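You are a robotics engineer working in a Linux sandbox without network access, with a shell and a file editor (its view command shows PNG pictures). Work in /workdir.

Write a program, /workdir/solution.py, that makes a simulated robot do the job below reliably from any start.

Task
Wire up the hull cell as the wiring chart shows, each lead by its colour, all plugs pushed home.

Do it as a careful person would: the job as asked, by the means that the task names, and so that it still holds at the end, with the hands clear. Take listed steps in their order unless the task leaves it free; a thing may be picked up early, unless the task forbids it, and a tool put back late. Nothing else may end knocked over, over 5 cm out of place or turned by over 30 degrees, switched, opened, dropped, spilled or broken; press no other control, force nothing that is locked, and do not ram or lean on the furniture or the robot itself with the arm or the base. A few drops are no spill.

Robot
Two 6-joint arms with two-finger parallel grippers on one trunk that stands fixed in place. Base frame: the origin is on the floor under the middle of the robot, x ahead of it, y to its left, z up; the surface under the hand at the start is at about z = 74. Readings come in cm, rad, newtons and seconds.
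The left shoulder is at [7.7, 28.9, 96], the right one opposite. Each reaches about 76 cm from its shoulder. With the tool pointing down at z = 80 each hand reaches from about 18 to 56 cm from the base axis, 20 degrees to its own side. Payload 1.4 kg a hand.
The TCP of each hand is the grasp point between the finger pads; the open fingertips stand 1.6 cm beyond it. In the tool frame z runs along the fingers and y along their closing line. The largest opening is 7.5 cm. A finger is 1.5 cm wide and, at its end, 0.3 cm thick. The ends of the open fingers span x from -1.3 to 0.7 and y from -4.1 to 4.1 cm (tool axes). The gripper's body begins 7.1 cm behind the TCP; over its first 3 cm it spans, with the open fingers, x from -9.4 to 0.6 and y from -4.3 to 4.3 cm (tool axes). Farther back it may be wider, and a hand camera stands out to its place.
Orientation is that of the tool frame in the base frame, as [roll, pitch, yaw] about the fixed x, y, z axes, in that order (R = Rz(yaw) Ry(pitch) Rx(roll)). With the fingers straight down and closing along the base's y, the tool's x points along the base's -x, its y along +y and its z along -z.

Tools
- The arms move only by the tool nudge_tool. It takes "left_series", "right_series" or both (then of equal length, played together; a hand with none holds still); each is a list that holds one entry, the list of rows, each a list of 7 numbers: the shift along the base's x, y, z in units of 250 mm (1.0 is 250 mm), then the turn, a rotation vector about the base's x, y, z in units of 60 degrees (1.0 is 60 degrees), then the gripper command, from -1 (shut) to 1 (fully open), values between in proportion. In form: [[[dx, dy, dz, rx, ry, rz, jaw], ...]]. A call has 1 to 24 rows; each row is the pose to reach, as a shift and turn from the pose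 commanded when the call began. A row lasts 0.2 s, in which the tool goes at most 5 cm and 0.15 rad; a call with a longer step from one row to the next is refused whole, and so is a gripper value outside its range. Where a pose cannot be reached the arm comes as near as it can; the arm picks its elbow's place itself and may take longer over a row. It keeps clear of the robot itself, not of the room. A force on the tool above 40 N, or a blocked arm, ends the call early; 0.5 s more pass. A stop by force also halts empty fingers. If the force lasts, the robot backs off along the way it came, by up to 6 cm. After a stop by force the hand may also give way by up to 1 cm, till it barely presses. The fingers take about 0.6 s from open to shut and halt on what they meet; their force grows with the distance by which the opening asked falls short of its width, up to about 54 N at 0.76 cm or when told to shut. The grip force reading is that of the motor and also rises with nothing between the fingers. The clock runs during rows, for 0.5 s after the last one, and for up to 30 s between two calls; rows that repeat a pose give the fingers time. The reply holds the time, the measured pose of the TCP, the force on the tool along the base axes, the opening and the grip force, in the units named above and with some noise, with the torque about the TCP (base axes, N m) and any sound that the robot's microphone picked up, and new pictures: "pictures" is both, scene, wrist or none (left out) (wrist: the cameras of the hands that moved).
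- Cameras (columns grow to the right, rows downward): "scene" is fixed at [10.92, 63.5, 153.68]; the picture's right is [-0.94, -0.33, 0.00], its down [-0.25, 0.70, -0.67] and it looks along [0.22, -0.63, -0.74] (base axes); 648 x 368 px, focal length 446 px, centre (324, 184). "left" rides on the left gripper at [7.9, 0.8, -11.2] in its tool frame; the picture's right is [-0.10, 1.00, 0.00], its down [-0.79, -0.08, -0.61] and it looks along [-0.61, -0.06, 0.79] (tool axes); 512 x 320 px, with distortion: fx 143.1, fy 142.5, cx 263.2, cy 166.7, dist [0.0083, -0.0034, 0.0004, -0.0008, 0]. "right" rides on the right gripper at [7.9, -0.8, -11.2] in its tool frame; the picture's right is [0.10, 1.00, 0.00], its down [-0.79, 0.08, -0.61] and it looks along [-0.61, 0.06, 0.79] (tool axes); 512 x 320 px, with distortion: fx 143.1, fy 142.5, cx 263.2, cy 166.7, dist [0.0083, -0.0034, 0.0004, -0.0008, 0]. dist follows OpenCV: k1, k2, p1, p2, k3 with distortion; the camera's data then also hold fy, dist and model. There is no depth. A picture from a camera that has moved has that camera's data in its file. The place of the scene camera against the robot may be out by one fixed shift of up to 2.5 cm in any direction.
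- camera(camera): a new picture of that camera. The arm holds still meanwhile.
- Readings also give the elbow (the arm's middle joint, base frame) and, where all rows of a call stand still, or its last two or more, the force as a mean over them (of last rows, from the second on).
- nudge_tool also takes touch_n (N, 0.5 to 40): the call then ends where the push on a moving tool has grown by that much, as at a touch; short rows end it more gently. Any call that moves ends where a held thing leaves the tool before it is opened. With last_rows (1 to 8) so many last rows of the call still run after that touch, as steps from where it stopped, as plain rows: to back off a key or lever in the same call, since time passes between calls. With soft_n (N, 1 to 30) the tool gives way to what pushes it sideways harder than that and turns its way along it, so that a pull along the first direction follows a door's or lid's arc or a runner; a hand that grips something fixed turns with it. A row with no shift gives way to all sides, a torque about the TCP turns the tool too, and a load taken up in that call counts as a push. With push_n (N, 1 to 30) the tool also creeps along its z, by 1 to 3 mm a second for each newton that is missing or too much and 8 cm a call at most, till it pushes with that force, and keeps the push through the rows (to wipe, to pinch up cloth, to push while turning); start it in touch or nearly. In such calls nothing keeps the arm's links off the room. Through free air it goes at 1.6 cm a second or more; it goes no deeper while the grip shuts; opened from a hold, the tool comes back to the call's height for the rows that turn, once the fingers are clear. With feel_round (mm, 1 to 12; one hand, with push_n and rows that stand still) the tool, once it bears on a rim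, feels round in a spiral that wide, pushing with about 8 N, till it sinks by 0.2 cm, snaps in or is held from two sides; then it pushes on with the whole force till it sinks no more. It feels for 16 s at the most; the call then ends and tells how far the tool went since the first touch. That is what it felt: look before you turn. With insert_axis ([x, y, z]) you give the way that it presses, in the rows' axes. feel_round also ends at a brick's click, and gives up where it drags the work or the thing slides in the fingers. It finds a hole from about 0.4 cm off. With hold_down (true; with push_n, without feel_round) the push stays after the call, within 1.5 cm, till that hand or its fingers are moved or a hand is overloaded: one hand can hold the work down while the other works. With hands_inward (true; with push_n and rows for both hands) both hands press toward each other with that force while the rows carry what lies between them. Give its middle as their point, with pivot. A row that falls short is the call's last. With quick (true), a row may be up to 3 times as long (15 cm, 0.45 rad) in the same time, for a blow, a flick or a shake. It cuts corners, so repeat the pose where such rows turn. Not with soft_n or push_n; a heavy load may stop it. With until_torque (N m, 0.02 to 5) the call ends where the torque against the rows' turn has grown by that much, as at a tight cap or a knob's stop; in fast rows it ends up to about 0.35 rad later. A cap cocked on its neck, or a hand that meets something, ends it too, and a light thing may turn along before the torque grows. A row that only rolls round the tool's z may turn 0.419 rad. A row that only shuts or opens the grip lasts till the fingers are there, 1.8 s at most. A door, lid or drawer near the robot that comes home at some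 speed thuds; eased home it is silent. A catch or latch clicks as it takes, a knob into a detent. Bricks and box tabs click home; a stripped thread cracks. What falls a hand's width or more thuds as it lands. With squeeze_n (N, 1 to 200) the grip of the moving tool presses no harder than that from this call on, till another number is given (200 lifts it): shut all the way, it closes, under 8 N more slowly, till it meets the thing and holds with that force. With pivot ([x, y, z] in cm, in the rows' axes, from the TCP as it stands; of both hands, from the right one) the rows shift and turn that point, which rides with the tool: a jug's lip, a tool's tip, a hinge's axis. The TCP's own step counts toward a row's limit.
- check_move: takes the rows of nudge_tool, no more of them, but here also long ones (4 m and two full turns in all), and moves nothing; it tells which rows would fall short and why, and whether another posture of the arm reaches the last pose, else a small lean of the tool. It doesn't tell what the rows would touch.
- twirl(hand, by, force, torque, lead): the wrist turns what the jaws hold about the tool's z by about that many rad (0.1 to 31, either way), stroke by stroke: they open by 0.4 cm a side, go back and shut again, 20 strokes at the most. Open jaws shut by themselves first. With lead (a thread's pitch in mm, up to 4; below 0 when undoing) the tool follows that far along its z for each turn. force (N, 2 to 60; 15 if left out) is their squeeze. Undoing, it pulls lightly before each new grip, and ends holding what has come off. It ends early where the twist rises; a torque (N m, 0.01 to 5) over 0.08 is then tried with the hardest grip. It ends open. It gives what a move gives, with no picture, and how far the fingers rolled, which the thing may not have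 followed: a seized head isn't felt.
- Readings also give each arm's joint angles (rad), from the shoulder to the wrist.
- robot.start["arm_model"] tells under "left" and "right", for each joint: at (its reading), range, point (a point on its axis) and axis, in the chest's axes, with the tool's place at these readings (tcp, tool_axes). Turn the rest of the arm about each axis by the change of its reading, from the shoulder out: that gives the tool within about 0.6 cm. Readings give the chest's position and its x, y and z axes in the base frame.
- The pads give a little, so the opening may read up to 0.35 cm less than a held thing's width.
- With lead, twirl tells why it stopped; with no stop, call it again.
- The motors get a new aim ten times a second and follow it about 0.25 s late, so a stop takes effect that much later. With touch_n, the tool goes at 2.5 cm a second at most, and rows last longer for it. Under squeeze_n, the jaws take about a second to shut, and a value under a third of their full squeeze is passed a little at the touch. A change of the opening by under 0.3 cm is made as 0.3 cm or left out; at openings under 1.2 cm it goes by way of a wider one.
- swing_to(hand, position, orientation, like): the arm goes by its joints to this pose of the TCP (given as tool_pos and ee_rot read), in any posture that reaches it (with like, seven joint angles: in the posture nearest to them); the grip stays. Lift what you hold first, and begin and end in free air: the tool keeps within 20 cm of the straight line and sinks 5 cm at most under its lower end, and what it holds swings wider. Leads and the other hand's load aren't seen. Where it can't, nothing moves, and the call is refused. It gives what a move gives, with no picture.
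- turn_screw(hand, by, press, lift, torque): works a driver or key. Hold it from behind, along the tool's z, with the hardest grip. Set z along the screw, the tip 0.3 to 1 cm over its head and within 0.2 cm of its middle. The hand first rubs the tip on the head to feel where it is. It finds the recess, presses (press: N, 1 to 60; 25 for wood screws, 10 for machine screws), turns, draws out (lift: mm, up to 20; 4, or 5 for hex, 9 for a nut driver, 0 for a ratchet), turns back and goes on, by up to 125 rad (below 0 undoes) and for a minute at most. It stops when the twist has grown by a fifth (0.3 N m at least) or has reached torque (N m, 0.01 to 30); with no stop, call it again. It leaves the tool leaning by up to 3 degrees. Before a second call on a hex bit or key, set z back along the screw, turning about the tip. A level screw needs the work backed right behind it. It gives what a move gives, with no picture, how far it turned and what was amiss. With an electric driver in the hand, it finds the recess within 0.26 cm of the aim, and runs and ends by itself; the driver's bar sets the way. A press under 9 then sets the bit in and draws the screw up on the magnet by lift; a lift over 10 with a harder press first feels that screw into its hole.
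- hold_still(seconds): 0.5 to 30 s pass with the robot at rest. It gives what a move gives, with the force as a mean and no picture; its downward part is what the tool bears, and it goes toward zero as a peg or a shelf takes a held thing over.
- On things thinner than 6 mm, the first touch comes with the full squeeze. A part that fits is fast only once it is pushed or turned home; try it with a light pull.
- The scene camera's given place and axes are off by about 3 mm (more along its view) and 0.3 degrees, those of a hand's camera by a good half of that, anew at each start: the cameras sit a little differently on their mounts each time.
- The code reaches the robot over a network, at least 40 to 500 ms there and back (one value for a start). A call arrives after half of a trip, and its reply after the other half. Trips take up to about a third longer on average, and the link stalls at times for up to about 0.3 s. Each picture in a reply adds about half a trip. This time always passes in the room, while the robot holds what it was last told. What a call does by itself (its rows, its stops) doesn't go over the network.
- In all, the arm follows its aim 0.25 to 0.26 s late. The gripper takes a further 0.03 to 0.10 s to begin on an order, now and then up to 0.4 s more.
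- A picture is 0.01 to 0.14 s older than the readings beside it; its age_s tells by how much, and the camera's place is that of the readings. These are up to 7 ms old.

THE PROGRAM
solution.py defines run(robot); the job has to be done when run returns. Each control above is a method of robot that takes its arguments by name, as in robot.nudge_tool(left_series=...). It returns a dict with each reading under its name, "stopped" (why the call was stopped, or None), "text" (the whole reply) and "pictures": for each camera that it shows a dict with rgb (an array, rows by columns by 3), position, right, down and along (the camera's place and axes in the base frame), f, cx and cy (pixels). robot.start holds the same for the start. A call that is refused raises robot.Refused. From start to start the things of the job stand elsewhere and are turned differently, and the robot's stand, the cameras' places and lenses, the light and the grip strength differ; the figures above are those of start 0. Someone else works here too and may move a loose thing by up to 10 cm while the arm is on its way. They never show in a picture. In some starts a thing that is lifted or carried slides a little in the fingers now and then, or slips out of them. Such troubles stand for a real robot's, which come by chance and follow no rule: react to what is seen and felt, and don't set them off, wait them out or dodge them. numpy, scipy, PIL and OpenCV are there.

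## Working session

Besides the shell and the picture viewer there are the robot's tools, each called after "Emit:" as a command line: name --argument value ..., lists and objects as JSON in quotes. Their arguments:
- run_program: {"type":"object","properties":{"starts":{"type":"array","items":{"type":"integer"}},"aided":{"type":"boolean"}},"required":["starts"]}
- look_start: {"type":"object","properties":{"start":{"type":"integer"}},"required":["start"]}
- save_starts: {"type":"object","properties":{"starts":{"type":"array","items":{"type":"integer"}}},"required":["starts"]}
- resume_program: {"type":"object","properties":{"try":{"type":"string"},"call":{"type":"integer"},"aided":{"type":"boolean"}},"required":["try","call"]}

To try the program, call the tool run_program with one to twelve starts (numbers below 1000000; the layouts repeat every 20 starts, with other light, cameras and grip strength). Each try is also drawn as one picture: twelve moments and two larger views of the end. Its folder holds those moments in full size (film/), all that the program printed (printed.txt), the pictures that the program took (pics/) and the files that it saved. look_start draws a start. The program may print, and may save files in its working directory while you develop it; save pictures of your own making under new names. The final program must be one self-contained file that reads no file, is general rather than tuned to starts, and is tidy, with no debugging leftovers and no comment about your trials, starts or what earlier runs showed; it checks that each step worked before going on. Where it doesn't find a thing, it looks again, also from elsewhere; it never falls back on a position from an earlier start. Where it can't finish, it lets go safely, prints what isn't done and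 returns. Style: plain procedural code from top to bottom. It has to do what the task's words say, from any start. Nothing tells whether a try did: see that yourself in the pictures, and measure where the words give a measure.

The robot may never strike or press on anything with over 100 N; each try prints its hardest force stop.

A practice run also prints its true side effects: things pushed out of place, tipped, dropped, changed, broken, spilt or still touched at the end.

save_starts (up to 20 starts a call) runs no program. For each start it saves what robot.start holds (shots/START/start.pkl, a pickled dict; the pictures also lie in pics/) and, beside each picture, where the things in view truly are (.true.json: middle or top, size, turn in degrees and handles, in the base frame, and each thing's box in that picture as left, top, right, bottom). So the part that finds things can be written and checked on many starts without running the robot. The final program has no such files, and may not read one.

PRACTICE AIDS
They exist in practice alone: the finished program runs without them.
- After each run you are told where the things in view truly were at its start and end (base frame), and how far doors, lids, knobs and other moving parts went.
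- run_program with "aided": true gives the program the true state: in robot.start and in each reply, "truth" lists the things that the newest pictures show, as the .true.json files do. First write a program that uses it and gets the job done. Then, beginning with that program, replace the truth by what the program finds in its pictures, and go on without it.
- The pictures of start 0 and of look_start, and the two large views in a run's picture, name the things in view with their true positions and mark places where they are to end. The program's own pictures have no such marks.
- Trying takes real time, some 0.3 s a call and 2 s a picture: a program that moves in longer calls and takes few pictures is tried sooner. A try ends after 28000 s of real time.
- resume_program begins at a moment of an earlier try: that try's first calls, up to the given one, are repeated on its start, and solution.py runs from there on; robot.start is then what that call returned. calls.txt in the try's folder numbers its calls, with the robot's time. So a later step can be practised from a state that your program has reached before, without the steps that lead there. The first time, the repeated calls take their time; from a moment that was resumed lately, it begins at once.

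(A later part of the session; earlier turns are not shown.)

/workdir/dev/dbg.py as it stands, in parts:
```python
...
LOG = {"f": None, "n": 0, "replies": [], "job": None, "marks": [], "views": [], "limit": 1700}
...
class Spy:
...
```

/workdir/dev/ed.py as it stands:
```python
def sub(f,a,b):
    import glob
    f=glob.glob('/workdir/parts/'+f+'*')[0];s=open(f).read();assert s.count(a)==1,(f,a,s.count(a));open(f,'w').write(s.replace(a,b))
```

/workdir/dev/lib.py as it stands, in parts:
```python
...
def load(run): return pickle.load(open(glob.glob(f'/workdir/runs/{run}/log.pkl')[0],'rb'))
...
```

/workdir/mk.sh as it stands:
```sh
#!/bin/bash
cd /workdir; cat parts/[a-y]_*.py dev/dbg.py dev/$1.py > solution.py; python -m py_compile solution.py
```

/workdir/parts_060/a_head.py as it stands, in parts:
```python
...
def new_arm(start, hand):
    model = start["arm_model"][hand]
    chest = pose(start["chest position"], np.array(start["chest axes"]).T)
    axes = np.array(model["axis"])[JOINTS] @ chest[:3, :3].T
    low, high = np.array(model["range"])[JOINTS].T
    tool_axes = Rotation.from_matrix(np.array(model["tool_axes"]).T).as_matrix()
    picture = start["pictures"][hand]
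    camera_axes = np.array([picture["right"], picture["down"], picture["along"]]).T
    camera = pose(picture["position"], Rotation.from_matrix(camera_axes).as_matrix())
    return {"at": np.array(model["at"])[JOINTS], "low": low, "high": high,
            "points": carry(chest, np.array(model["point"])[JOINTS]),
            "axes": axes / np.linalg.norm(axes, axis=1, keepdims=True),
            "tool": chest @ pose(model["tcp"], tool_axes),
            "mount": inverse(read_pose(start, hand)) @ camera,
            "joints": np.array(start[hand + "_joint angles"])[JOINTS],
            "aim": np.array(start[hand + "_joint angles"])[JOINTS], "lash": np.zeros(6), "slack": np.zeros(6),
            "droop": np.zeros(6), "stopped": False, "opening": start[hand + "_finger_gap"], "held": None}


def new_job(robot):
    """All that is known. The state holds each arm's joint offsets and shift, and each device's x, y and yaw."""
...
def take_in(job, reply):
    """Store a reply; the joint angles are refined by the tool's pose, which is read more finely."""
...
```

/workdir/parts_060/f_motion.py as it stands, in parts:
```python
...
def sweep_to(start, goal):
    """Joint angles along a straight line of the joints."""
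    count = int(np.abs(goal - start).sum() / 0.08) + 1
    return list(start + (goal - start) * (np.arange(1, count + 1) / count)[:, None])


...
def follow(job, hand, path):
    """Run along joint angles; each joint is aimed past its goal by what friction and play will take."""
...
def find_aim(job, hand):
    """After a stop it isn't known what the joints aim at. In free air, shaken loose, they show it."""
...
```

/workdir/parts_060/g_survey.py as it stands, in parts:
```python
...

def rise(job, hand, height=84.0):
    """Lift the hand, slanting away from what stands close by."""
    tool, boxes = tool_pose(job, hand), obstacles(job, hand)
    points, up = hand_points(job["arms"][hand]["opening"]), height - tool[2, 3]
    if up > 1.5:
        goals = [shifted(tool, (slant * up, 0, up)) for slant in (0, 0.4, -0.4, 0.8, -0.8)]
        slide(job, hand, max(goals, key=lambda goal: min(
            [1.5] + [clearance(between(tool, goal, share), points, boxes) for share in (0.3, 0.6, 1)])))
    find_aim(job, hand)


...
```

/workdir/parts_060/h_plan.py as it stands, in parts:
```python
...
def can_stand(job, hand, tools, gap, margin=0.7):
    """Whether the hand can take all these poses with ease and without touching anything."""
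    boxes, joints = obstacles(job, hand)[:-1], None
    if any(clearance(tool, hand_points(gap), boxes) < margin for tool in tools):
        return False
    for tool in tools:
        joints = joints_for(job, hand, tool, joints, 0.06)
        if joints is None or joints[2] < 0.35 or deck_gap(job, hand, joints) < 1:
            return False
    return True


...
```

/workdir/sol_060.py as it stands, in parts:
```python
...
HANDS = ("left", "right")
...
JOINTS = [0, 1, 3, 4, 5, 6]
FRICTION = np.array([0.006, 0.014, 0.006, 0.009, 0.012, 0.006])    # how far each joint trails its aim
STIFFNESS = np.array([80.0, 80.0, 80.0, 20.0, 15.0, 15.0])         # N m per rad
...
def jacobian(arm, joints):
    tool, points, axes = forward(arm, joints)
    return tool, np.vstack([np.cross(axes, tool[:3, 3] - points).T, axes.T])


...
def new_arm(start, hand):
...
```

```bash
cd /workdir; cat >> dev/s4.py <<'EOF'
print()
last=None
for r in rows:
    if r[3]<0.62 and (last is None or r[0]!=last[0] or r[1]>last[1]+12):
        N=[l for l in open(f'/workdir/runs/{r[0]}/notes.txt') if l.startswith('[') and r[1]-8<=int(l[1:l.index(']')])<r[1] and '] *' in l]
        near=[x for x in rows if x[0]==r[0] and r[1]<=x[1]<=r[1]+12 and x[2]==r[2]]
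        print(r[0],r[1],r[2][0],'min %.2f'%min(x[3] for x in near),np.round(r[8]).astype(int),(N[-1].split('* ')[1].replace('skew/tilt/lean','')[:62].strip() if N else ''))
        last=r
EOF
python dev/s4.py | tail -n +15
```

```text
035_start1 284 l min 0.44 [ 27 -21  81] gripped [-0.06 -0.09  0.11] 1.29 52.50
035_start14 219 r min 0.55 [25 26 84] STEP yellow [24.28 25.32] 117 right ANODE  [-12, 46, 0]   clut
035_start2 277 l min 0.57 [ 34 -24  87] sighted 7 7 2 [0.55 0.58 1.01]
035_start8 132 l min 0.51 [ 42 -14  84] STEP blue [ 44.33 -12.97] -83 left HEATER  [0, 46, 15]   clutt
035_start8 289 r min 0.59 [24 25 84] STEP yellow [24.46 24.52] 111 right ANODE  [0, 46, 0]   clutte
035_start9 167 r min 0.56 [39  7 85] search ['black'] True
035_start9 333 r min 0.49 [ 48 -10  88] slid 1.68
035_start9 376 l min 0.56 [33 -7 84] search ['blue'] True
042_start20 122 l min 0.48 [ 37 -21  84] STEP blue [ 36.65 -20.65] -87 left HEATER  [0, 46, 0]   clutte
042_start20 333 r min 0.61 [36 22 87] sighted 0 -0.50 3 [0.58 0.59 2.29]
042_start21 43 l min 0.62 [ 45 -23  84] STEP blue [ 46.49 -21.45] -88 left HEATER  [12, 46, 0]   clutt
042_start23 310 l min 0.50 [34 -8 85] search ['yellow'] True
042_start29 337 r min 0.49 [ 48 -10  87] slid 1.46
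042_start31 167 l min 0.56 [ 36 -14  83] STEP black [ 35.57 -12.81] -83 left CATHODE  [0, 46, 0]   clut
042_start31 198 r min 0.50 [24 26 84] STEP yellow [23.85 26.56] 88 right ANODE  [0, 46, 0]   clutter
042_start33 247 r min 0.59 [24 26 83] STEP yellow [23.52 26.46] 87 right ANODE  [0, 46, 0]   clutter
042_start35 175 l min 0.50 [ 35 -24  85] STEP black [ 33.59 -22.55] -79 left CATHODE  [0, 46, 0]   clut
042_start37 148 l min 0.43 [ 33 -17  84] STEP black [ 32.75 -15.71] -65 left CATHODE  [0, 46, 0]   clut
042_start37 279 l min 0.57 [ 23 -21  84] STEP yellow [ 23.81 -19.58] -64 left OUT  [-25, 46, 0]   clutt
043_start24 87 r min 0.60 [40  6 85] search ['blue', 'yellow'] True
043_start28 73 l min 0.55 [ 41 -15  84] STEP blue [ 44.31 -13.05] -85 left HEATER  [0, 46, 15]   clutt
043_start28 430 r min 0.62 [24 25 84] STEP yellow [23.81 24.75] 111 right ANODE  [25, 46, 0]   clutt
043_start32 186 l min 0.55 [ 38 -19  84] STEP black [ 37.6  -19.06] -88 left CATHODE  [0, 46, 0]   clut
043_start32 315 l min 0.59 [ 21 -27  83] STEP red [ 21.25 -26.69] -92 left PLUS  [-12, 46, 0]   clutter
043_start40 307 r min 0.54 [ 31  32 131] HOIST [30.  29.5 74. ] [ 31.12  32.28 131.  ]
043_start40 348 r min 0.56 [24 27 84] STEP red [24.27 26.38] 92 right PLUS  [0, 46, 0]   clutter 0.0
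043_start41 44 l min 0.56 [ 45 -23  84] STEP blue [ 46.51 -21.55] -90 left HEATER  [12, 46, 0]   clutt
043_start57 189 l min 0.59 [ 33 -16  84] STEP black [ 33.07 -15.  ] -64 left CATHODE  [0, 46, 0]   clut
048_start200 63 l min 0.60 [ 40 -10  84] STEP black [39.58 -9.59] -99 left CATHODE  [0, 46, 0]   clutte
048_start202 52 r min 0.61 [33 17 84] STEP blue [32.76 14.6 ] 91 right HEAT  [0, 46, 0]   clutter 0.
048_start202 309 l min 0.41 [ 32 -32 131] HOIST [ 30.  -29.5  74. ] [ 31.12 -32.28 131.  ]
048_start208 115 l min 0.61 [ 42 -14  84] STEP blue [ 44.26 -13.02] -85 left HEATER  [0, 46, 15]   clutt
048_start208 285 r min 0.62 [24 25 84] STEP yellow [24.28 24.54] 111 right ANODE  [0, 46, 0]   clutte
048_start213 199 r min 0.39 [24 26 84] STEP yellow [23.94 26.99] 87 right ANODE  [0, 46, 0]   clutter
048_start213 212 r min 0.39 [24 31 81] gripped [ 0.01 -0.24 -0.66] 1.27 54.20
048_start217 92 l min 0.45 [ 34 -23  84] STEP blue [ 34.25 -22.68] -82 left HEATER  [0, 46, 0]   clutte
048_start217 236 r min 0.52 [23 27 84] STEP yellow [23.85 26.64] 82 right ANODE  [12, 46, 0]   clutte
048_start222 332 l min 0.54 [ 32 -32 131] HOIST [ 30. -29.  74.] [ 31.13 -31.78 131.  ]
048_start283 196 l min 0.52 [ 40 -17  84] STEP blue [ 40.83 -16.43] -93 left HEATER  [0, 46, 0]   clutte
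048_start323 189 l min 0.54 [ 41 -17  84] STEP blue [ 40.78 -16.47] -94 left HEATER  [0, 46, 0]   clutte
048_start323 394 l min 0.38 [ 33 -16  84] STEP yellow [ 33.18 -15.43] -46 left OUT  [0, 46, 0]   clutter
050_start112 42 r min 0.53 [34  8 85] edges [np.float64(18.5), np.float64(-38.5)]
050_start112 411 l min 0.57 [ 21 -27  84] STEP red [ 21.18 -26.66] -92 left PLUS  [-12, 46, 0]   clutter
050_start118 115 l min 0.56 [ 41 -15  84] STEP black [ 40.48 -15.82] -98 left CATHODE  [12, 46, 0]   clu
050_start118 239 l min 0.61 [43  3 84] TUG blue [36.   13.16 74.7 ] 6 ('left', array([41.75,  3.25]),
050_start122 286 l min 0.55 [ 32 -31 131] HOIST [ 30. -29.  74.] [ 31.13 -31.78 131.  ]
050_start212 42 r min 0.52 [34  9 85] edges [np.float64(18.5), np.float64(-38.5)]
050_start212 165 r min 0.61 [45 25 84] STEP black [47.15 23.46] 53 right CATHODE  [12, 46, -15]   clu
050_start212 342 r min 0.39 [30 30 82] gripped [-0.18 -0.18 -0.73] 1.26 52.80
050_start219 255 r min 0.38 [27 31 81] gripped [-0.21 -0.18 -0.82] 1.27 45.70
050_start219 381 l min 0.47 [ 26 -22  84] STEP red [ 26.09 -20.89] -79 left shift  [0, 20, 0]   clutter
050_start232 309 r min 0.40 [30 30 82] gripped [-0.17 -0.28 -0.92] 1.27 55.40
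050_start238 101 l min 0.50 [ 41 -24  83] STEP blue [ 39.82 -24.38] -97 left HEATER  [12, 46, 0]   clutt
050_start239 230 r min 0.49 [27 31 81] gripped [ 0.1  -0.11 -0.53] 1.27 47.70
050_start242 293 l min 0.53 [ 32 -32 131] HOIST [ 30. -29.  74.] [ 31.13 -31.78 131.  ]
050_start252 329 r min 0.37 [30 30 82] gripped [-0.27 -0.17 -0.76] 1.28 55.50
```

View /workdir/runs/061_start130/pics/203_scene.png

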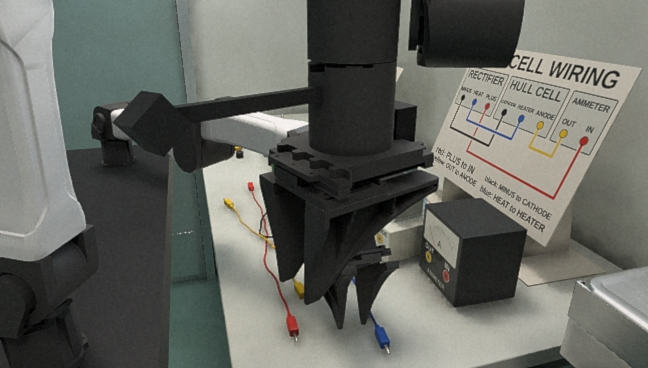

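```bash
cd /workdir; cat > dev/s5.py <<'EOF'
import glob,pickle,numpy as np,sys
sys.path.insert(0,'/workdir')
from sol_060 import *
np.set_printoptions(precision=2,suppress=True,linewidth=200)
def tau(arm,r,h):
    q=np.array(r[h+'_joint angles'])[JOINTS];_,J=jacobian(arm,q);J=J.copy();J[:3]/=100
    return J.T@np.r_[r[h+'_ft_force'],r[h+'_moment']],J,q
for f in sorted(glob.glob('/workdir/runs/0[45][08]*/log.pkl')):
    L=pickle.load(open(f,'rb'));out=[]
    for h in HANDS:
        arm=new_arm(L[0][2],h)
        T=np.array([tau(arm,r,h)[0] for name,kw,r in L if name=='nudge_tool' and h+'_series' in kw and r[h+'_tool_pos'][2]>83 and r[h+'_finger_gap']>2.5])
        out.append(np.percentile(np.abs(T),80,axis=0))
    print(f.split('/')[-2],*out)
s=pickle.load(open('/workdir/runs/061_start130/state.pkl','rb'))
arm=new_arm(L[0][2],'left');t,J,q=tau(arm,s,'left');print('130',t,q)
W=np.linalg.inv(J.T)[:3]
print('N per unit friction',np.linalg.norm(W*FRICTION*STIFFNESS,axis=0))
slope = jacobian(arm, q)[1][:3] * [[1], [1], [2]]
swings = [FRICTION * (first, 1, *rest) for first, *rest in itertools.product((1, -1), repeat=5)]
swing = min(swings, key=lambda swing: np.linalg.norm(slope @ swing));print(swing/FRICTION,W@(swing*STIFFNESS))
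# the same for the shakes that passed
for f in sorted(glob.glob('/workdir/runs/0[345]*/log.pkl')):
    if int(f.split('/')[-2][:3])<35: continue
    L=pickle.load(open(f,'rb'));A={h:new_arm(L[0][2],h) for h in HANDS}
    for n,(name,kw,r) in enumerate(L):
        if name=='nudge_tool':
            h='left' if 'left_series' in kw else 'right'
            R=np.array(kw[h+'_series'][0])
            if r[h+'_joint angles'][3]<0.7 and len(R)>10 and np.abs(R[:,:3]).max()<0.2:
                t,J,q=tau(A[h],r,h);slope=jacobian(A[h],q)[1][:3]*[[1],[1],[2]];swing=min(swings,key=lambda s:np.linalg.norm(slope@s))
                print(f.split('/')[-2],n,len(R),q,swing/FRICTION,'%.0f'%np.linalg.norm(np.linalg.inv(J.T)[:3]@(swing*STIFFNESS)))
EOF
python dev/s5.py
```

```text
Traceback (most recent call last):
  File "/workdir/dev/s5.py", line 11, in <module>
    arm=new_arm(L[0][2],h)
  File "/workdir/sol_060.py", line 189, in new_arm
    picture = start["pictures"][hand]
              ~~~~~~~~~~~~~~~~~^^^^^^
KeyError: 'right'
```

```bash
cd /workdir; sed -i "s#^def tau#import sol_060\nS0=pickle.load(open(sorted(glob.glob('/workdir/shots/*/start.pkl'))[0],'rb'))\ndef new_arm(s,h):\n    return sol_060.new_arm(dict(s,pictures={k:next(p for p in s['pictures'].values() if 'position' in p) for k in HANDS}),h)\ndef tau#" dev/s5.py; python dev/s5.py
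```

```text
Traceback (most recent call last):
  File "/workdir/dev/s5.py", line 17, in <module>
    out.append(np.percentile(np.abs(T),80,axis=0))
               ~~~~~~~~~~~~~^^^^^^^^^^^^^^^^^^^^^
IndexError: index -1 is out of bounds for axis 0 with size 0
```

```bash
cd /workdir; sed -i "s#runs/0\[45\]\[08\]\*/log.pkl#runs/050*/log.pkl#" dev/s5.py; python dev/s5.py
```

```text
050_start112 [0.43 0.8  1.94 1.35 0.23 0.22] [0.48 1.03 2.23 1.73 0.3  0.26]
050_start118 [0.46 0.78 1.83 1.41 0.3  0.21] [0.34 0.8  1.95 1.35 0.27 0.23]
050_start119 [0.42 0.71 2.05 1.41 0.23 0.24] [0.37 0.58 1.84 1.16 0.22 0.22]
050_start122 [0.47 0.7  1.76 1.22 0.25 0.18] [0.27 0.62 1.62 1.04 0.23 0.2 ]
050_start212 [0.4  0.89 2.13 1.36 0.23 0.24] [0.64 0.79 2.21 1.57 0.34 0.24]
050_start218 [0.34 0.77 1.98 1.55 0.25 0.24] [0.33 0.74 2.04 1.47 0.3  0.21]
050_start219 [0.36 0.94 2.12 1.52 0.28 0.21] [0.33 0.77 2.05 1.46 0.32 0.22]
050_start232 [0.33 0.74 1.95 1.39 0.26 0.24] [0.44 0.83 2.26 1.63 0.31 0.21]
050_start238 [0.41 0.75 2.02 1.57 0.33 0.23] [0.36 0.74 2.22 1.8  0.26 0.2 ]
050_start239 [0.45 0.9  2.02 1.45 0.27 0.23] [0.33 0.85 2.16 1.47 0.25 0.23]
050_start242 [0.53 0.77 1.9  1.22 0.28 0.25] [0.5  0.86 2.14 1.24 0.3  0.22]
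050_start252 [0.39 0.78 2.21 1.5  0.25 0.22] [0.52 0.83 2.15 1.57 0.28 0.21]
130 [-0.38 -1.06 -2.66 -3.03  0.51 -0.33] [ 0.96  1.32  0.5   0.5   1.22 -0.39]
N per unit friction [ 0.83 16.34 14.21  2.75  0.22  0.11]
[-1.  1. -1. -1. -1.  1.] [ 17.08 -21.95   0.82]
035_start0 62 16 [ 0.88  1.11  0.67  1.2   1.38 -0.86] [-1.  1. -1. -1. -1.  1.] 17Traceback (most recent call last):
  File "/workdir/dev/s5.py", line 29, in <module>
    L=pickle.load(open(f,'rb'));A={h:new_arm(L[0][2],h) for h in HANDS}
                                     ~~~~~~~^^^^^^^^^^^
  File "/workdir/dev/s5.py", line 8, in new_arm
    return sol_060.new_arm(dict(s,pictures={k:next(p for p in s['pictures'].values() if 'position' in p) for k in HANDS}),h)
                                              ~~~~^^^^^^^^^^^^^^^^^^^^^^^^^^^^^^^^^^^^^^^^^^^^^^^^^^^^^^
StopIteration
```

Emit:
save_starts --starts '[130]'

```text
shots/130: start.pkl, pics/000_scene.true.json, pics/000_right.true.json, pics/000_left.true.json
```

```bash
cd /workdir; cat > dev/x13.py <<'EOF'
def begin(robot):
    class R: pass
    s0 = pickle.load(open("/workdir/shots/130/start.pkl", "rb"))
    fake = R(); fake.start = s0
    job = new_job(fake); job["robot"] = Spy(robot); LOG["job"] = job
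    take_in(job, robot.start)
    for h, a in job["arms"].items(): a.update(aim=a["joints"], opening=robot.start[h + "_finger_gap"], stopped=h == "left")
    return job
def show(job, what, f):
    try: f(); why = ""
    except Trouble as t: why = str(t)[:17]
    r = job["reply"]
    print(what, why, r["left_tool_pos"], "F", r["left_ft_force"], r["left_moment"], job["arms"]["left"]["joints"], r.get("heard") or "")
def run(robot):
    job = begin(robot); arm = job["arms"]["left"]
    show(job, "still", lambda: take_in(job, robot.hold_still(seconds=1)))
    for k in range(2): show(job, "find_aim", lambda: find_aim(job, "left"))
    for j, d in ((0, -0.03), (0, 0.03), (1, -0.03), (1, 0.03), (2, 0.05), (2, -0.05), (3, 0.05), (3, -0.05)):
        show(job, "joint %d %.2f" % (j, d), lambda: follow(job, "left", [arm["joints"] + np.eye(6)[j] * d * s for s in (0.25, 0.5, 0.75, 1)]))
    for k in range(4):
        show(job, "fold", lambda: follow(job, "left", sweep_to(arm["joints"], arm["joints"] + np.array([0, -0.07, 0.1, 0, 0, 0]))))
        arm["stopped"] = True
        show(job, "find_aim", lambda: find_aim(job, "left"))
EOF
./mk.sh x13
```

```text
(no output)
```

Emit:
resume_program --try "060_start130" --call 164

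```text
start 130: the program ran to its end; ended at 408 s after 18 calls; force stops 2, the hardest at 40 N; side effects: none; picture: runs/063_start130/film.png
truly, at the start (base frame, cm): red lead middle [33.7, 8.1, 74.3]; red plug middle [34.7, 35.8, 74.7], turned 37.0 degrees; red plug middle [32.7, -19.5, 74.7], turned 94.0 degrees; yellow lead middle [35.3, 0.1, 74.4]; yellow plug middle [31.5, 19.4, 74.7], turned -115.0 degrees; yellow plug middle [37.0, -19.5, 74.7], turned 43.0 degrees; black lead middle [49.6, 10.4, 74.3]; black plug middle [44.9, 33.6, 74.7], turned 81.0 degrees; black plug middle [54.1, -12.9, 74.7], turned 90.0 degrees; blue lead middle [44.8, -1.1, 74.3]; blue plug middle [45.5, 22.6, 74.7], turned 92.0 degrees; blue plug middle [44.3, -24.7, 74.7], turned 92.0 degrees; hull cell middle [57.6, 1.9, 81.1], turned -80.0 degrees; rectifier middle [61.5, 22.9, 79.1], turned -84.0 degrees; ammeter middle [63.5, -16.0, 80.4], turned -92.0 degrees; green specimen middle [43.5, 46.0, 75.2], turned 58.0 degrees
truly, at the end (base frame, cm): red lead middle [33.7, 8.1, 74.3]; red plug middle [34.7, 35.8, 74.7], turned 68.0 degrees; red plug middle [32.7, -19.5, 74.7], turned 96.0 degrees; yellow lead middle [32.9, 7.9, 74.4]; yellow plug middle [28.1, 27.0, 74.7], turned 77.0 degrees; yellow plug middle [36.0, -11.5, 74.7], turned 91.0 degrees; black lead middle [39.1, 14.9, 76.0]; black plug middle [51.6, 27.3, 78.2], turned -73.0 degrees; blue lead middle [43.8, -2.0, 74.3]; blue plug middle [45.3, 21.1, 74.7], turned 58.0 degrees; blue plug middle [44.2, -25.4, 74.7], turned 77.0 degrees; ammeter middle [63.5, -16.0, 80.4], turned -92.0 degrees; hull cell middle [57.6, 1.9, 81.1], turned -80.0 degrees
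still  [40.95, -27.55, 83.18] F [8.7, -11.9, -1.7] [0.1, 0.05, 0.02] [ 0.96  1.32  0.51  0.5   1.22 -0.39] 
find_aim  [41.01, -27.78, 83.93] F [7.2, -8.5, -1.2] [0.06, 0.03, -0.03] [ 0.96  1.31  0.51  0.5   1.22 -0.4 ] 
find_aim  [41.01, -27.78, 83.93] F [7.2, -8.5, -1.2] [0.06, 0.03, -0.03] [ 0.96  1.31  0.51  0.5   1.22 -0.4 ] 
joint 0 -0.03 stopped in row 5  [42.27, -25.8, 82.1] F [9.3, -12.7, -1.4] [0.06, 0.07, 0.05] [ 0.93  1.31  0.54  0.51  1.22 -0.4 ] 
joint 0 0.03  [40.66, -27.46, 83.72] F [3.7, -5.5, -0.1] [0.0, 0.0, 0.02] [ 0.97  1.29  0.55  0.49  1.22 -0.39] 
joint 1 -0.03  [40.97, -28.07, 87.2] F [1.9, -3.2, -2.2] [0.04, -0.06, 0.09] [ 0.97  1.25  0.52  0.51  1.22 -0.4 ] 
joint 1 0.03  [40.79, -28.27, 86.34] F [-10.6, 16.2, 0.4] [-0.04, -0.07, 0.04] [ 0.97  1.26  0.52  0.49  1.22 -0.4 ] 
joint 2 0.05  [40.01, -27.66, 84.19] F [9.0, -12.3, 0.7] [0.09, 0.1, 0.02] [ 0.98  1.27  0.57  0.49  1.22 -0.39] 
joint 2 -0.05  [40.34, -28.53, 86.79] F [-21.7, 32.2, -2.8] [-0.07, -0.07, 0.02] [ 0.98  1.26  0.52  0.5   1.22 -0.4 ] 
joint 3 0.05  [39.37, -27.26, 84.65] F [-3.2, 4.5, -2.6] [-0.07, 0.01, -0.04] [ 0.98  1.26  0.53  0.56  1.21 -0.39] 
joint 3 -0.05  [39.86, -27.94, 84.74] F [7.1, -9.9, 0.0] [0.04, 0.07, -0.03] [ 0.98  1.28  0.53  0.52  1.22 -0.39] 
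fold  [39.03, -26.87, 85.44] F [8.2, -12.6, -0.8] [0.05, 0.11, 0.0] [ 0.98  1.2   0.63  0.52  1.22 -0.39] 
find_aim  [38.94, -27.1, 86.13] F [2.7, -2.7, -0.4] [0.03, 0.04, -0.03] [ 0.98  1.18  0.65  0.51  1.22 -0.39] 
fold  [37.8, -26.02, 86.52] F [-0.4, 2.0, -1.0] [-0.07, 0.02, 0.01] [ 0.99  1.11  0.76  0.51  1.22 -0.39] 
find_aim  [37.62, -26.09, 87.03] F [1.7, -3.6, -1.1] [0.01, 0.0, -0.03] [ 0.99  1.1   0.77  0.51  1.22 -0.4 ] 
fold  [36.52, -25.07, 87.84] F [6.1, -8.4, -0.1] [0.0, 0.01, -0.02] [ 1.    1.02  0.86  0.51  1.22 -0.4 ] 
find_aim  [36.43, -25.29, 88.52] F [3.8, -5.4, 0.5] [0.02, 0.0, -0.01] [ 1.    1.02  0.85  0.51  1.22 -0.4 ] 
fold  [35.17, -23.91, 88.73] F [5.9, -8.6, 0.8] [0.04, 0.08, 0.02] [ 1.01  0.95  0.95  0.52  1.22 -0.4 ] 
find_aim  [34.97, -24.06, 89.85] F [-4.5, 6.2, -1.1] [-0.05, -0.03, -0.01] [ 1.01  0.92  0.96  0.51  1.22 -0.4 ]
```

```bash
cd /workdir; cat > dev/e75.py <<'EOF'
from ed import sub
sub('g_survey.py','''def rise(job, hand, height=84.0):
    """Lift the hand, slanting away from what stands close by."""
    tool, boxes''','''def draw_in(job, hand):
    """A stretched arm reads its own friction as a large force. If that has stopped it, bend it, back and upward."""
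    arm = job["arms"][hand]
    if arm["stopped"] and arm["joints"][2] < 0.7:
        bend = (0.9 - arm["joints"][2]) * np.array([0, -0.7, 1, 0, 0, 0])
        follow(job, hand, sweep_to(arm["joints"], arm["joints"] + bend))


def rise(job, hand, height=84.0):
    """Lift the hand, slanting away from what stands close by."""
    draw_in(job, hand)
    tool, boxes''')
EOF
cat dev/ed.py; PYTHONPATH=dev:$PYTHONPATH python dev/e75.py; python - <<'EOF'
s=open('/workdir/dev/x13.py').read()
s=s[:s.index('def run(robot)')]+'''def run(robot):
    global draw_in
    job = begin(robot); arm = job["arms"]["left"]; new = draw_in; q0 = arm["joints"].copy()
    job["state"][8] = -1.0
    draw_in = lambda job, hand: None
    for k in range(5): show(job, "old rise", lambda: rise(job, "left"))
    draw_in = new
    for n, e in enumerate((0, 0.05, 0.1, 0.14, 0.07)):
        for k in range(4):
            arm["stopped"] = True
            show(job, "new rise", lambda: rise(job, "left"))
            if not arm["stopped"]: break
        show(job, "OUT again", lambda: follow(job, "left", sweep_to(arm["joints"], q0 + e * np.array([0.2, 0.6, -1, 0, 0, 0]))))
        arm["aim"] = arm["joints"]
'''
open('/workdir/dev/x14.py','w').write(s)
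EOF
./mk.sh x14
```

```text
def sub(f,a,b):
    import glob
    f=glob.glob('/workdir/parts/'+f+'*')[0];s=open(f).read();assert s.count(a)==1,(f,a,s.count(a));open(f,'w').write(s.replace(a,b))
```

Emit:
resume_program --try "060_start130" --call 164

```text
start 130: the program ran to its end; ended at 428 s after 21 calls; force stops 10, the hardest at 40 N; side effects: none; picture: runs/064_start130/film.png
truly, at the start (base frame, cm): red lead middle [33.7, 8.1, 74.3]; red plug middle [34.7, 35.8, 74.7], turned 37.0 degrees; red plug middle [32.7, -19.5, 74.7], turned 94.0 degrees; yellow lead middle [35.3, 0.1, 74.4]; yellow plug middle [31.5, 19.4, 74.7], turned -115.0 degrees; yellow plug middle [37.0, -19.5, 74.7], turned 43.0 degrees; black lead middle [49.6, 10.4, 74.3]; black plug middle [44.9, 33.6, 74.7], turned 81.0 degrees; black plug middle [54.1, -12.9, 74.7], turned 90.0 degrees; blue lead middle [44.8, -1.1, 74.3]; blue plug middle [45.5, 22.6, 74.7], turned 92.0 degrees; blue plug middle [44.3, -24.7, 74.7], turned 92.0 degrees; hull cell middle [57.6, 1.9, 81.1], turned -80.0 degrees; rectifier middle [61.5, 22.9, 79.1], turned -84.0 degrees; ammeter middle [63.5, -16.0, 80.4], turned -92.0 degrees; green specimen middle [43.5, 46.0, 75.2], turned 58.0 degrees
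truly, at the end (base frame, cm): red lead middle [33.7, 8.1, 74.3]; red plug middle [34.7, 35.8, 74.7], turned 68.0 degrees; red plug middle [32.7, -19.5, 74.7], turned 96.0 degrees; yellow lead middle [32.9, 7.9, 74.4]; yellow plug middle [28.1, 27.0, 74.7], turned 77.0 degrees; yellow plug middle [36.0, -11.5, 74.7], turned 91.0 degrees; black lead middle [39.1, 14.9, 76.0]; black plug middle [49.5, 6.0, 78.2], turned -90.0 degrees; blue lead middle [43.8, -2.0, 74.3]; blue plug middle [45.3, 21.1, 74.7], turned 58.0 degrees; blue plug middle [44.2, -25.4, 74.7], turned 77.0 degrees; ammeter middle [63.5, -16.0, 80.4], turned -92.0 degrees; hull cell middle [57.6, 1.9, 81.1], turned -80.0 degrees
old rise stopped in row 4  [40.18, -26.36, 81.7] F [2.5, -3.3, -1.0] [0.07, 0.1, -0.02] [ 0.96  1.32  0.53  0.55  1.21 -0.39] 
old rise stopped in row 5  [39.49, -25.27, 81.45] F [-0.5, 0.4, -1.4] [0.09, 0.08, 0.01] [ 0.96  1.31  0.52  0.63  1.21 -0.39] 
old rise stopped in row 5  [38.81, -24.46, 81.6] F [-2.8, 4.4, -1.6] [0.06, 0.04, 0.0] [ 0.96  1.3   0.53  0.68  1.21 -0.39] 
old rise stopped in row 5  [38.11, -23.55, 81.43] F [5.1, -5.7, -1.8] [0.09, 0.07, -0.02] [ 0.96  1.28  0.53  0.73  1.21 -0.39] 
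old rise stopped in row 4  [37.43, -22.63, 81.47] F [1.9, -4.1, -2.3] [0.06, 0.09, 0.0] [ 0.96  1.28  0.52  0.8   1.21 -0.39] 
new rise  [34.58, -18.51, 85.61] F [-2.1, 2.1, -1.6] [-0.01, -0.05, 0.02] [ 0.96  0.98  0.91  0.78  1.21 -0.39] 
OUT again  [40.77, -27.5, 82.24] F [-8.4, 12.6, 0.0] [-0.04, -0.09, 0.0] [ 0.97  1.33  0.51  0.5   1.23 -0.4 ] 
new rise  [37.17, -24.06, 86.0] F [-2.1, 4.6, -0.6] [-0.02, -0.01, -0.01] [ 0.98  1.04  0.89  0.5   1.23 -0.4 ] 
OUT again stopped in row 15 [39.74, -26.56, 79.65] F [3.2, -5.4, -2.9] [0.13, 0.06, 0.05] [ 0.97  1.35  0.54  0.51  1.2  -0.4 ] 
new rise  [38.29, -23.5, 87.27] F [2.3, -3.0, 1.4] [0.01, 0.04, -0.04] [ 0.96  1.05  0.8   0.58  1.21 -0.4 ] 
OUT again stopped in row 13 [39.39, -27.86, 79.58] F [2.5, -5.2, -6.6] [0.08, 0.1, -0.02] [ 0.99  1.37  0.53  0.47  1.23 -0.4 ] 
new rise  [36.69, -25.17, 86.14] F [-2.1, 3.9, -0.5] [-0.02, 0.0, -0.02] [ 1.    1.03  0.92  0.43  1.23 -0.39] 
OUT again stopped in row 15 [38.95, -27.71, 80.44] F [-2.6, 2.7, -7.1] [0.09, 0.04, 0.02] [ 0.99  1.34  0.54  0.49  1.21 -0.4 ] 
new rise  [37.73, -24.85, 88.05] F [-3.0, 5.2, -0.3] [-0.07, -0.06, 0.0] [ 0.98  1.01  0.91  0.44  1.21 -0.4 ] 
OUT again stopped in row 15 [39.98, -27.08, 80.27] F [-4.8, 6.1, -4.6] [0.11, 0.09, 0.01] [ 0.97  1.35  0.54  0.5   1.22 -0.39]
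```

```bash
cd /workdir; cat > dev/e76.py <<'EOF'
from ed import sub
sub('g_survey.py','''If that has stopped it, bend it, back and upward."""
    arm = job["arms"][hand]
    if arm["stopped"] and arm["joints"][2] < 0.7:
''','''If that has stopped it, bend it and keep it bent."""
    arm = job["arms"][hand]
    if arm["stopped"] and arm["joints"][2] < 0.65:
        arm["least_bend"] = 0.7
''')
sub('h_plan.py','''joints is None or joints[2] < 0.35 or deck_gap''','''joints is None or joints[2] < job["arms"][hand]["least_bend"] or deck_gap''')
sub('a_head.py','''"droop": np.zeros(6), "stopped": False, "opening": start[hand + "_finger_gap"], "held": None}''','''"droop": np.zeros(6), "stopped": False, "least_bend": 0.35,
            "opening": start[hand + "_finger_gap"], "held": None}''')
EOF
PYTHONPATH=dev:$PYTHONPATH python dev/e76.py; python final.py; diff sol_060.py solution.py; grep -n "rise(" solution.py; python -m py_compile solution.py && cp solution.py sol_065.py && cp -r parts parts_065
```

```text
unused ['run']
undefined set()
2132 lines; longest 120 over 120: 0
199c199,200
<             "droop": np.zeros(6), "stopped": False, "opening": start[hand + "_finger_gap"], "held": None}
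---
>             "droop": np.zeros(6), "stopped": False, "least_bend": 0.35,
>             "opening": start[hand + "_finger_gap"], "held": None}
1036a1038,1046
> def draw_in(job, hand):
>     """A stretched arm reads its own friction as a large force. If that has stopped it, bend it and keep it bent."""
>     arm = job["arms"][hand]
>     if arm["stopped"] and arm["joints"][2] < 0.65:
>         arm["least_bend"] = 0.7
>         bend = (0.9 - arm["joints"][2]) * np.array([0, -0.7, 1, 0, 0, 0])
>         follow(job, hand, sweep_to(arm["joints"], arm["joints"] + bend))
> 
> 
1038a1049
>     draw_in(job, hand)
1196c1207
<         if joints is None or joints[2] < 0.35 or deck_gap(job, hand, joints) < 1:
---
>         if joints is None or joints[2] < job["arms"][hand]["least_bend"] or deck_gap(job, hand, joints) < 1:
1047:def rise(job, hand, height=84.0):
1061:        rise(job, hand)
1069:        rise(job, hand)
1506:        rise(job, hand)
1606:    rise(job, hand, 83 if grip["firm"] else 81)
1801:    rise(job, hand, 80)
2011:                rise(job, hand, 82)
2018:            rise(job, hand)
```

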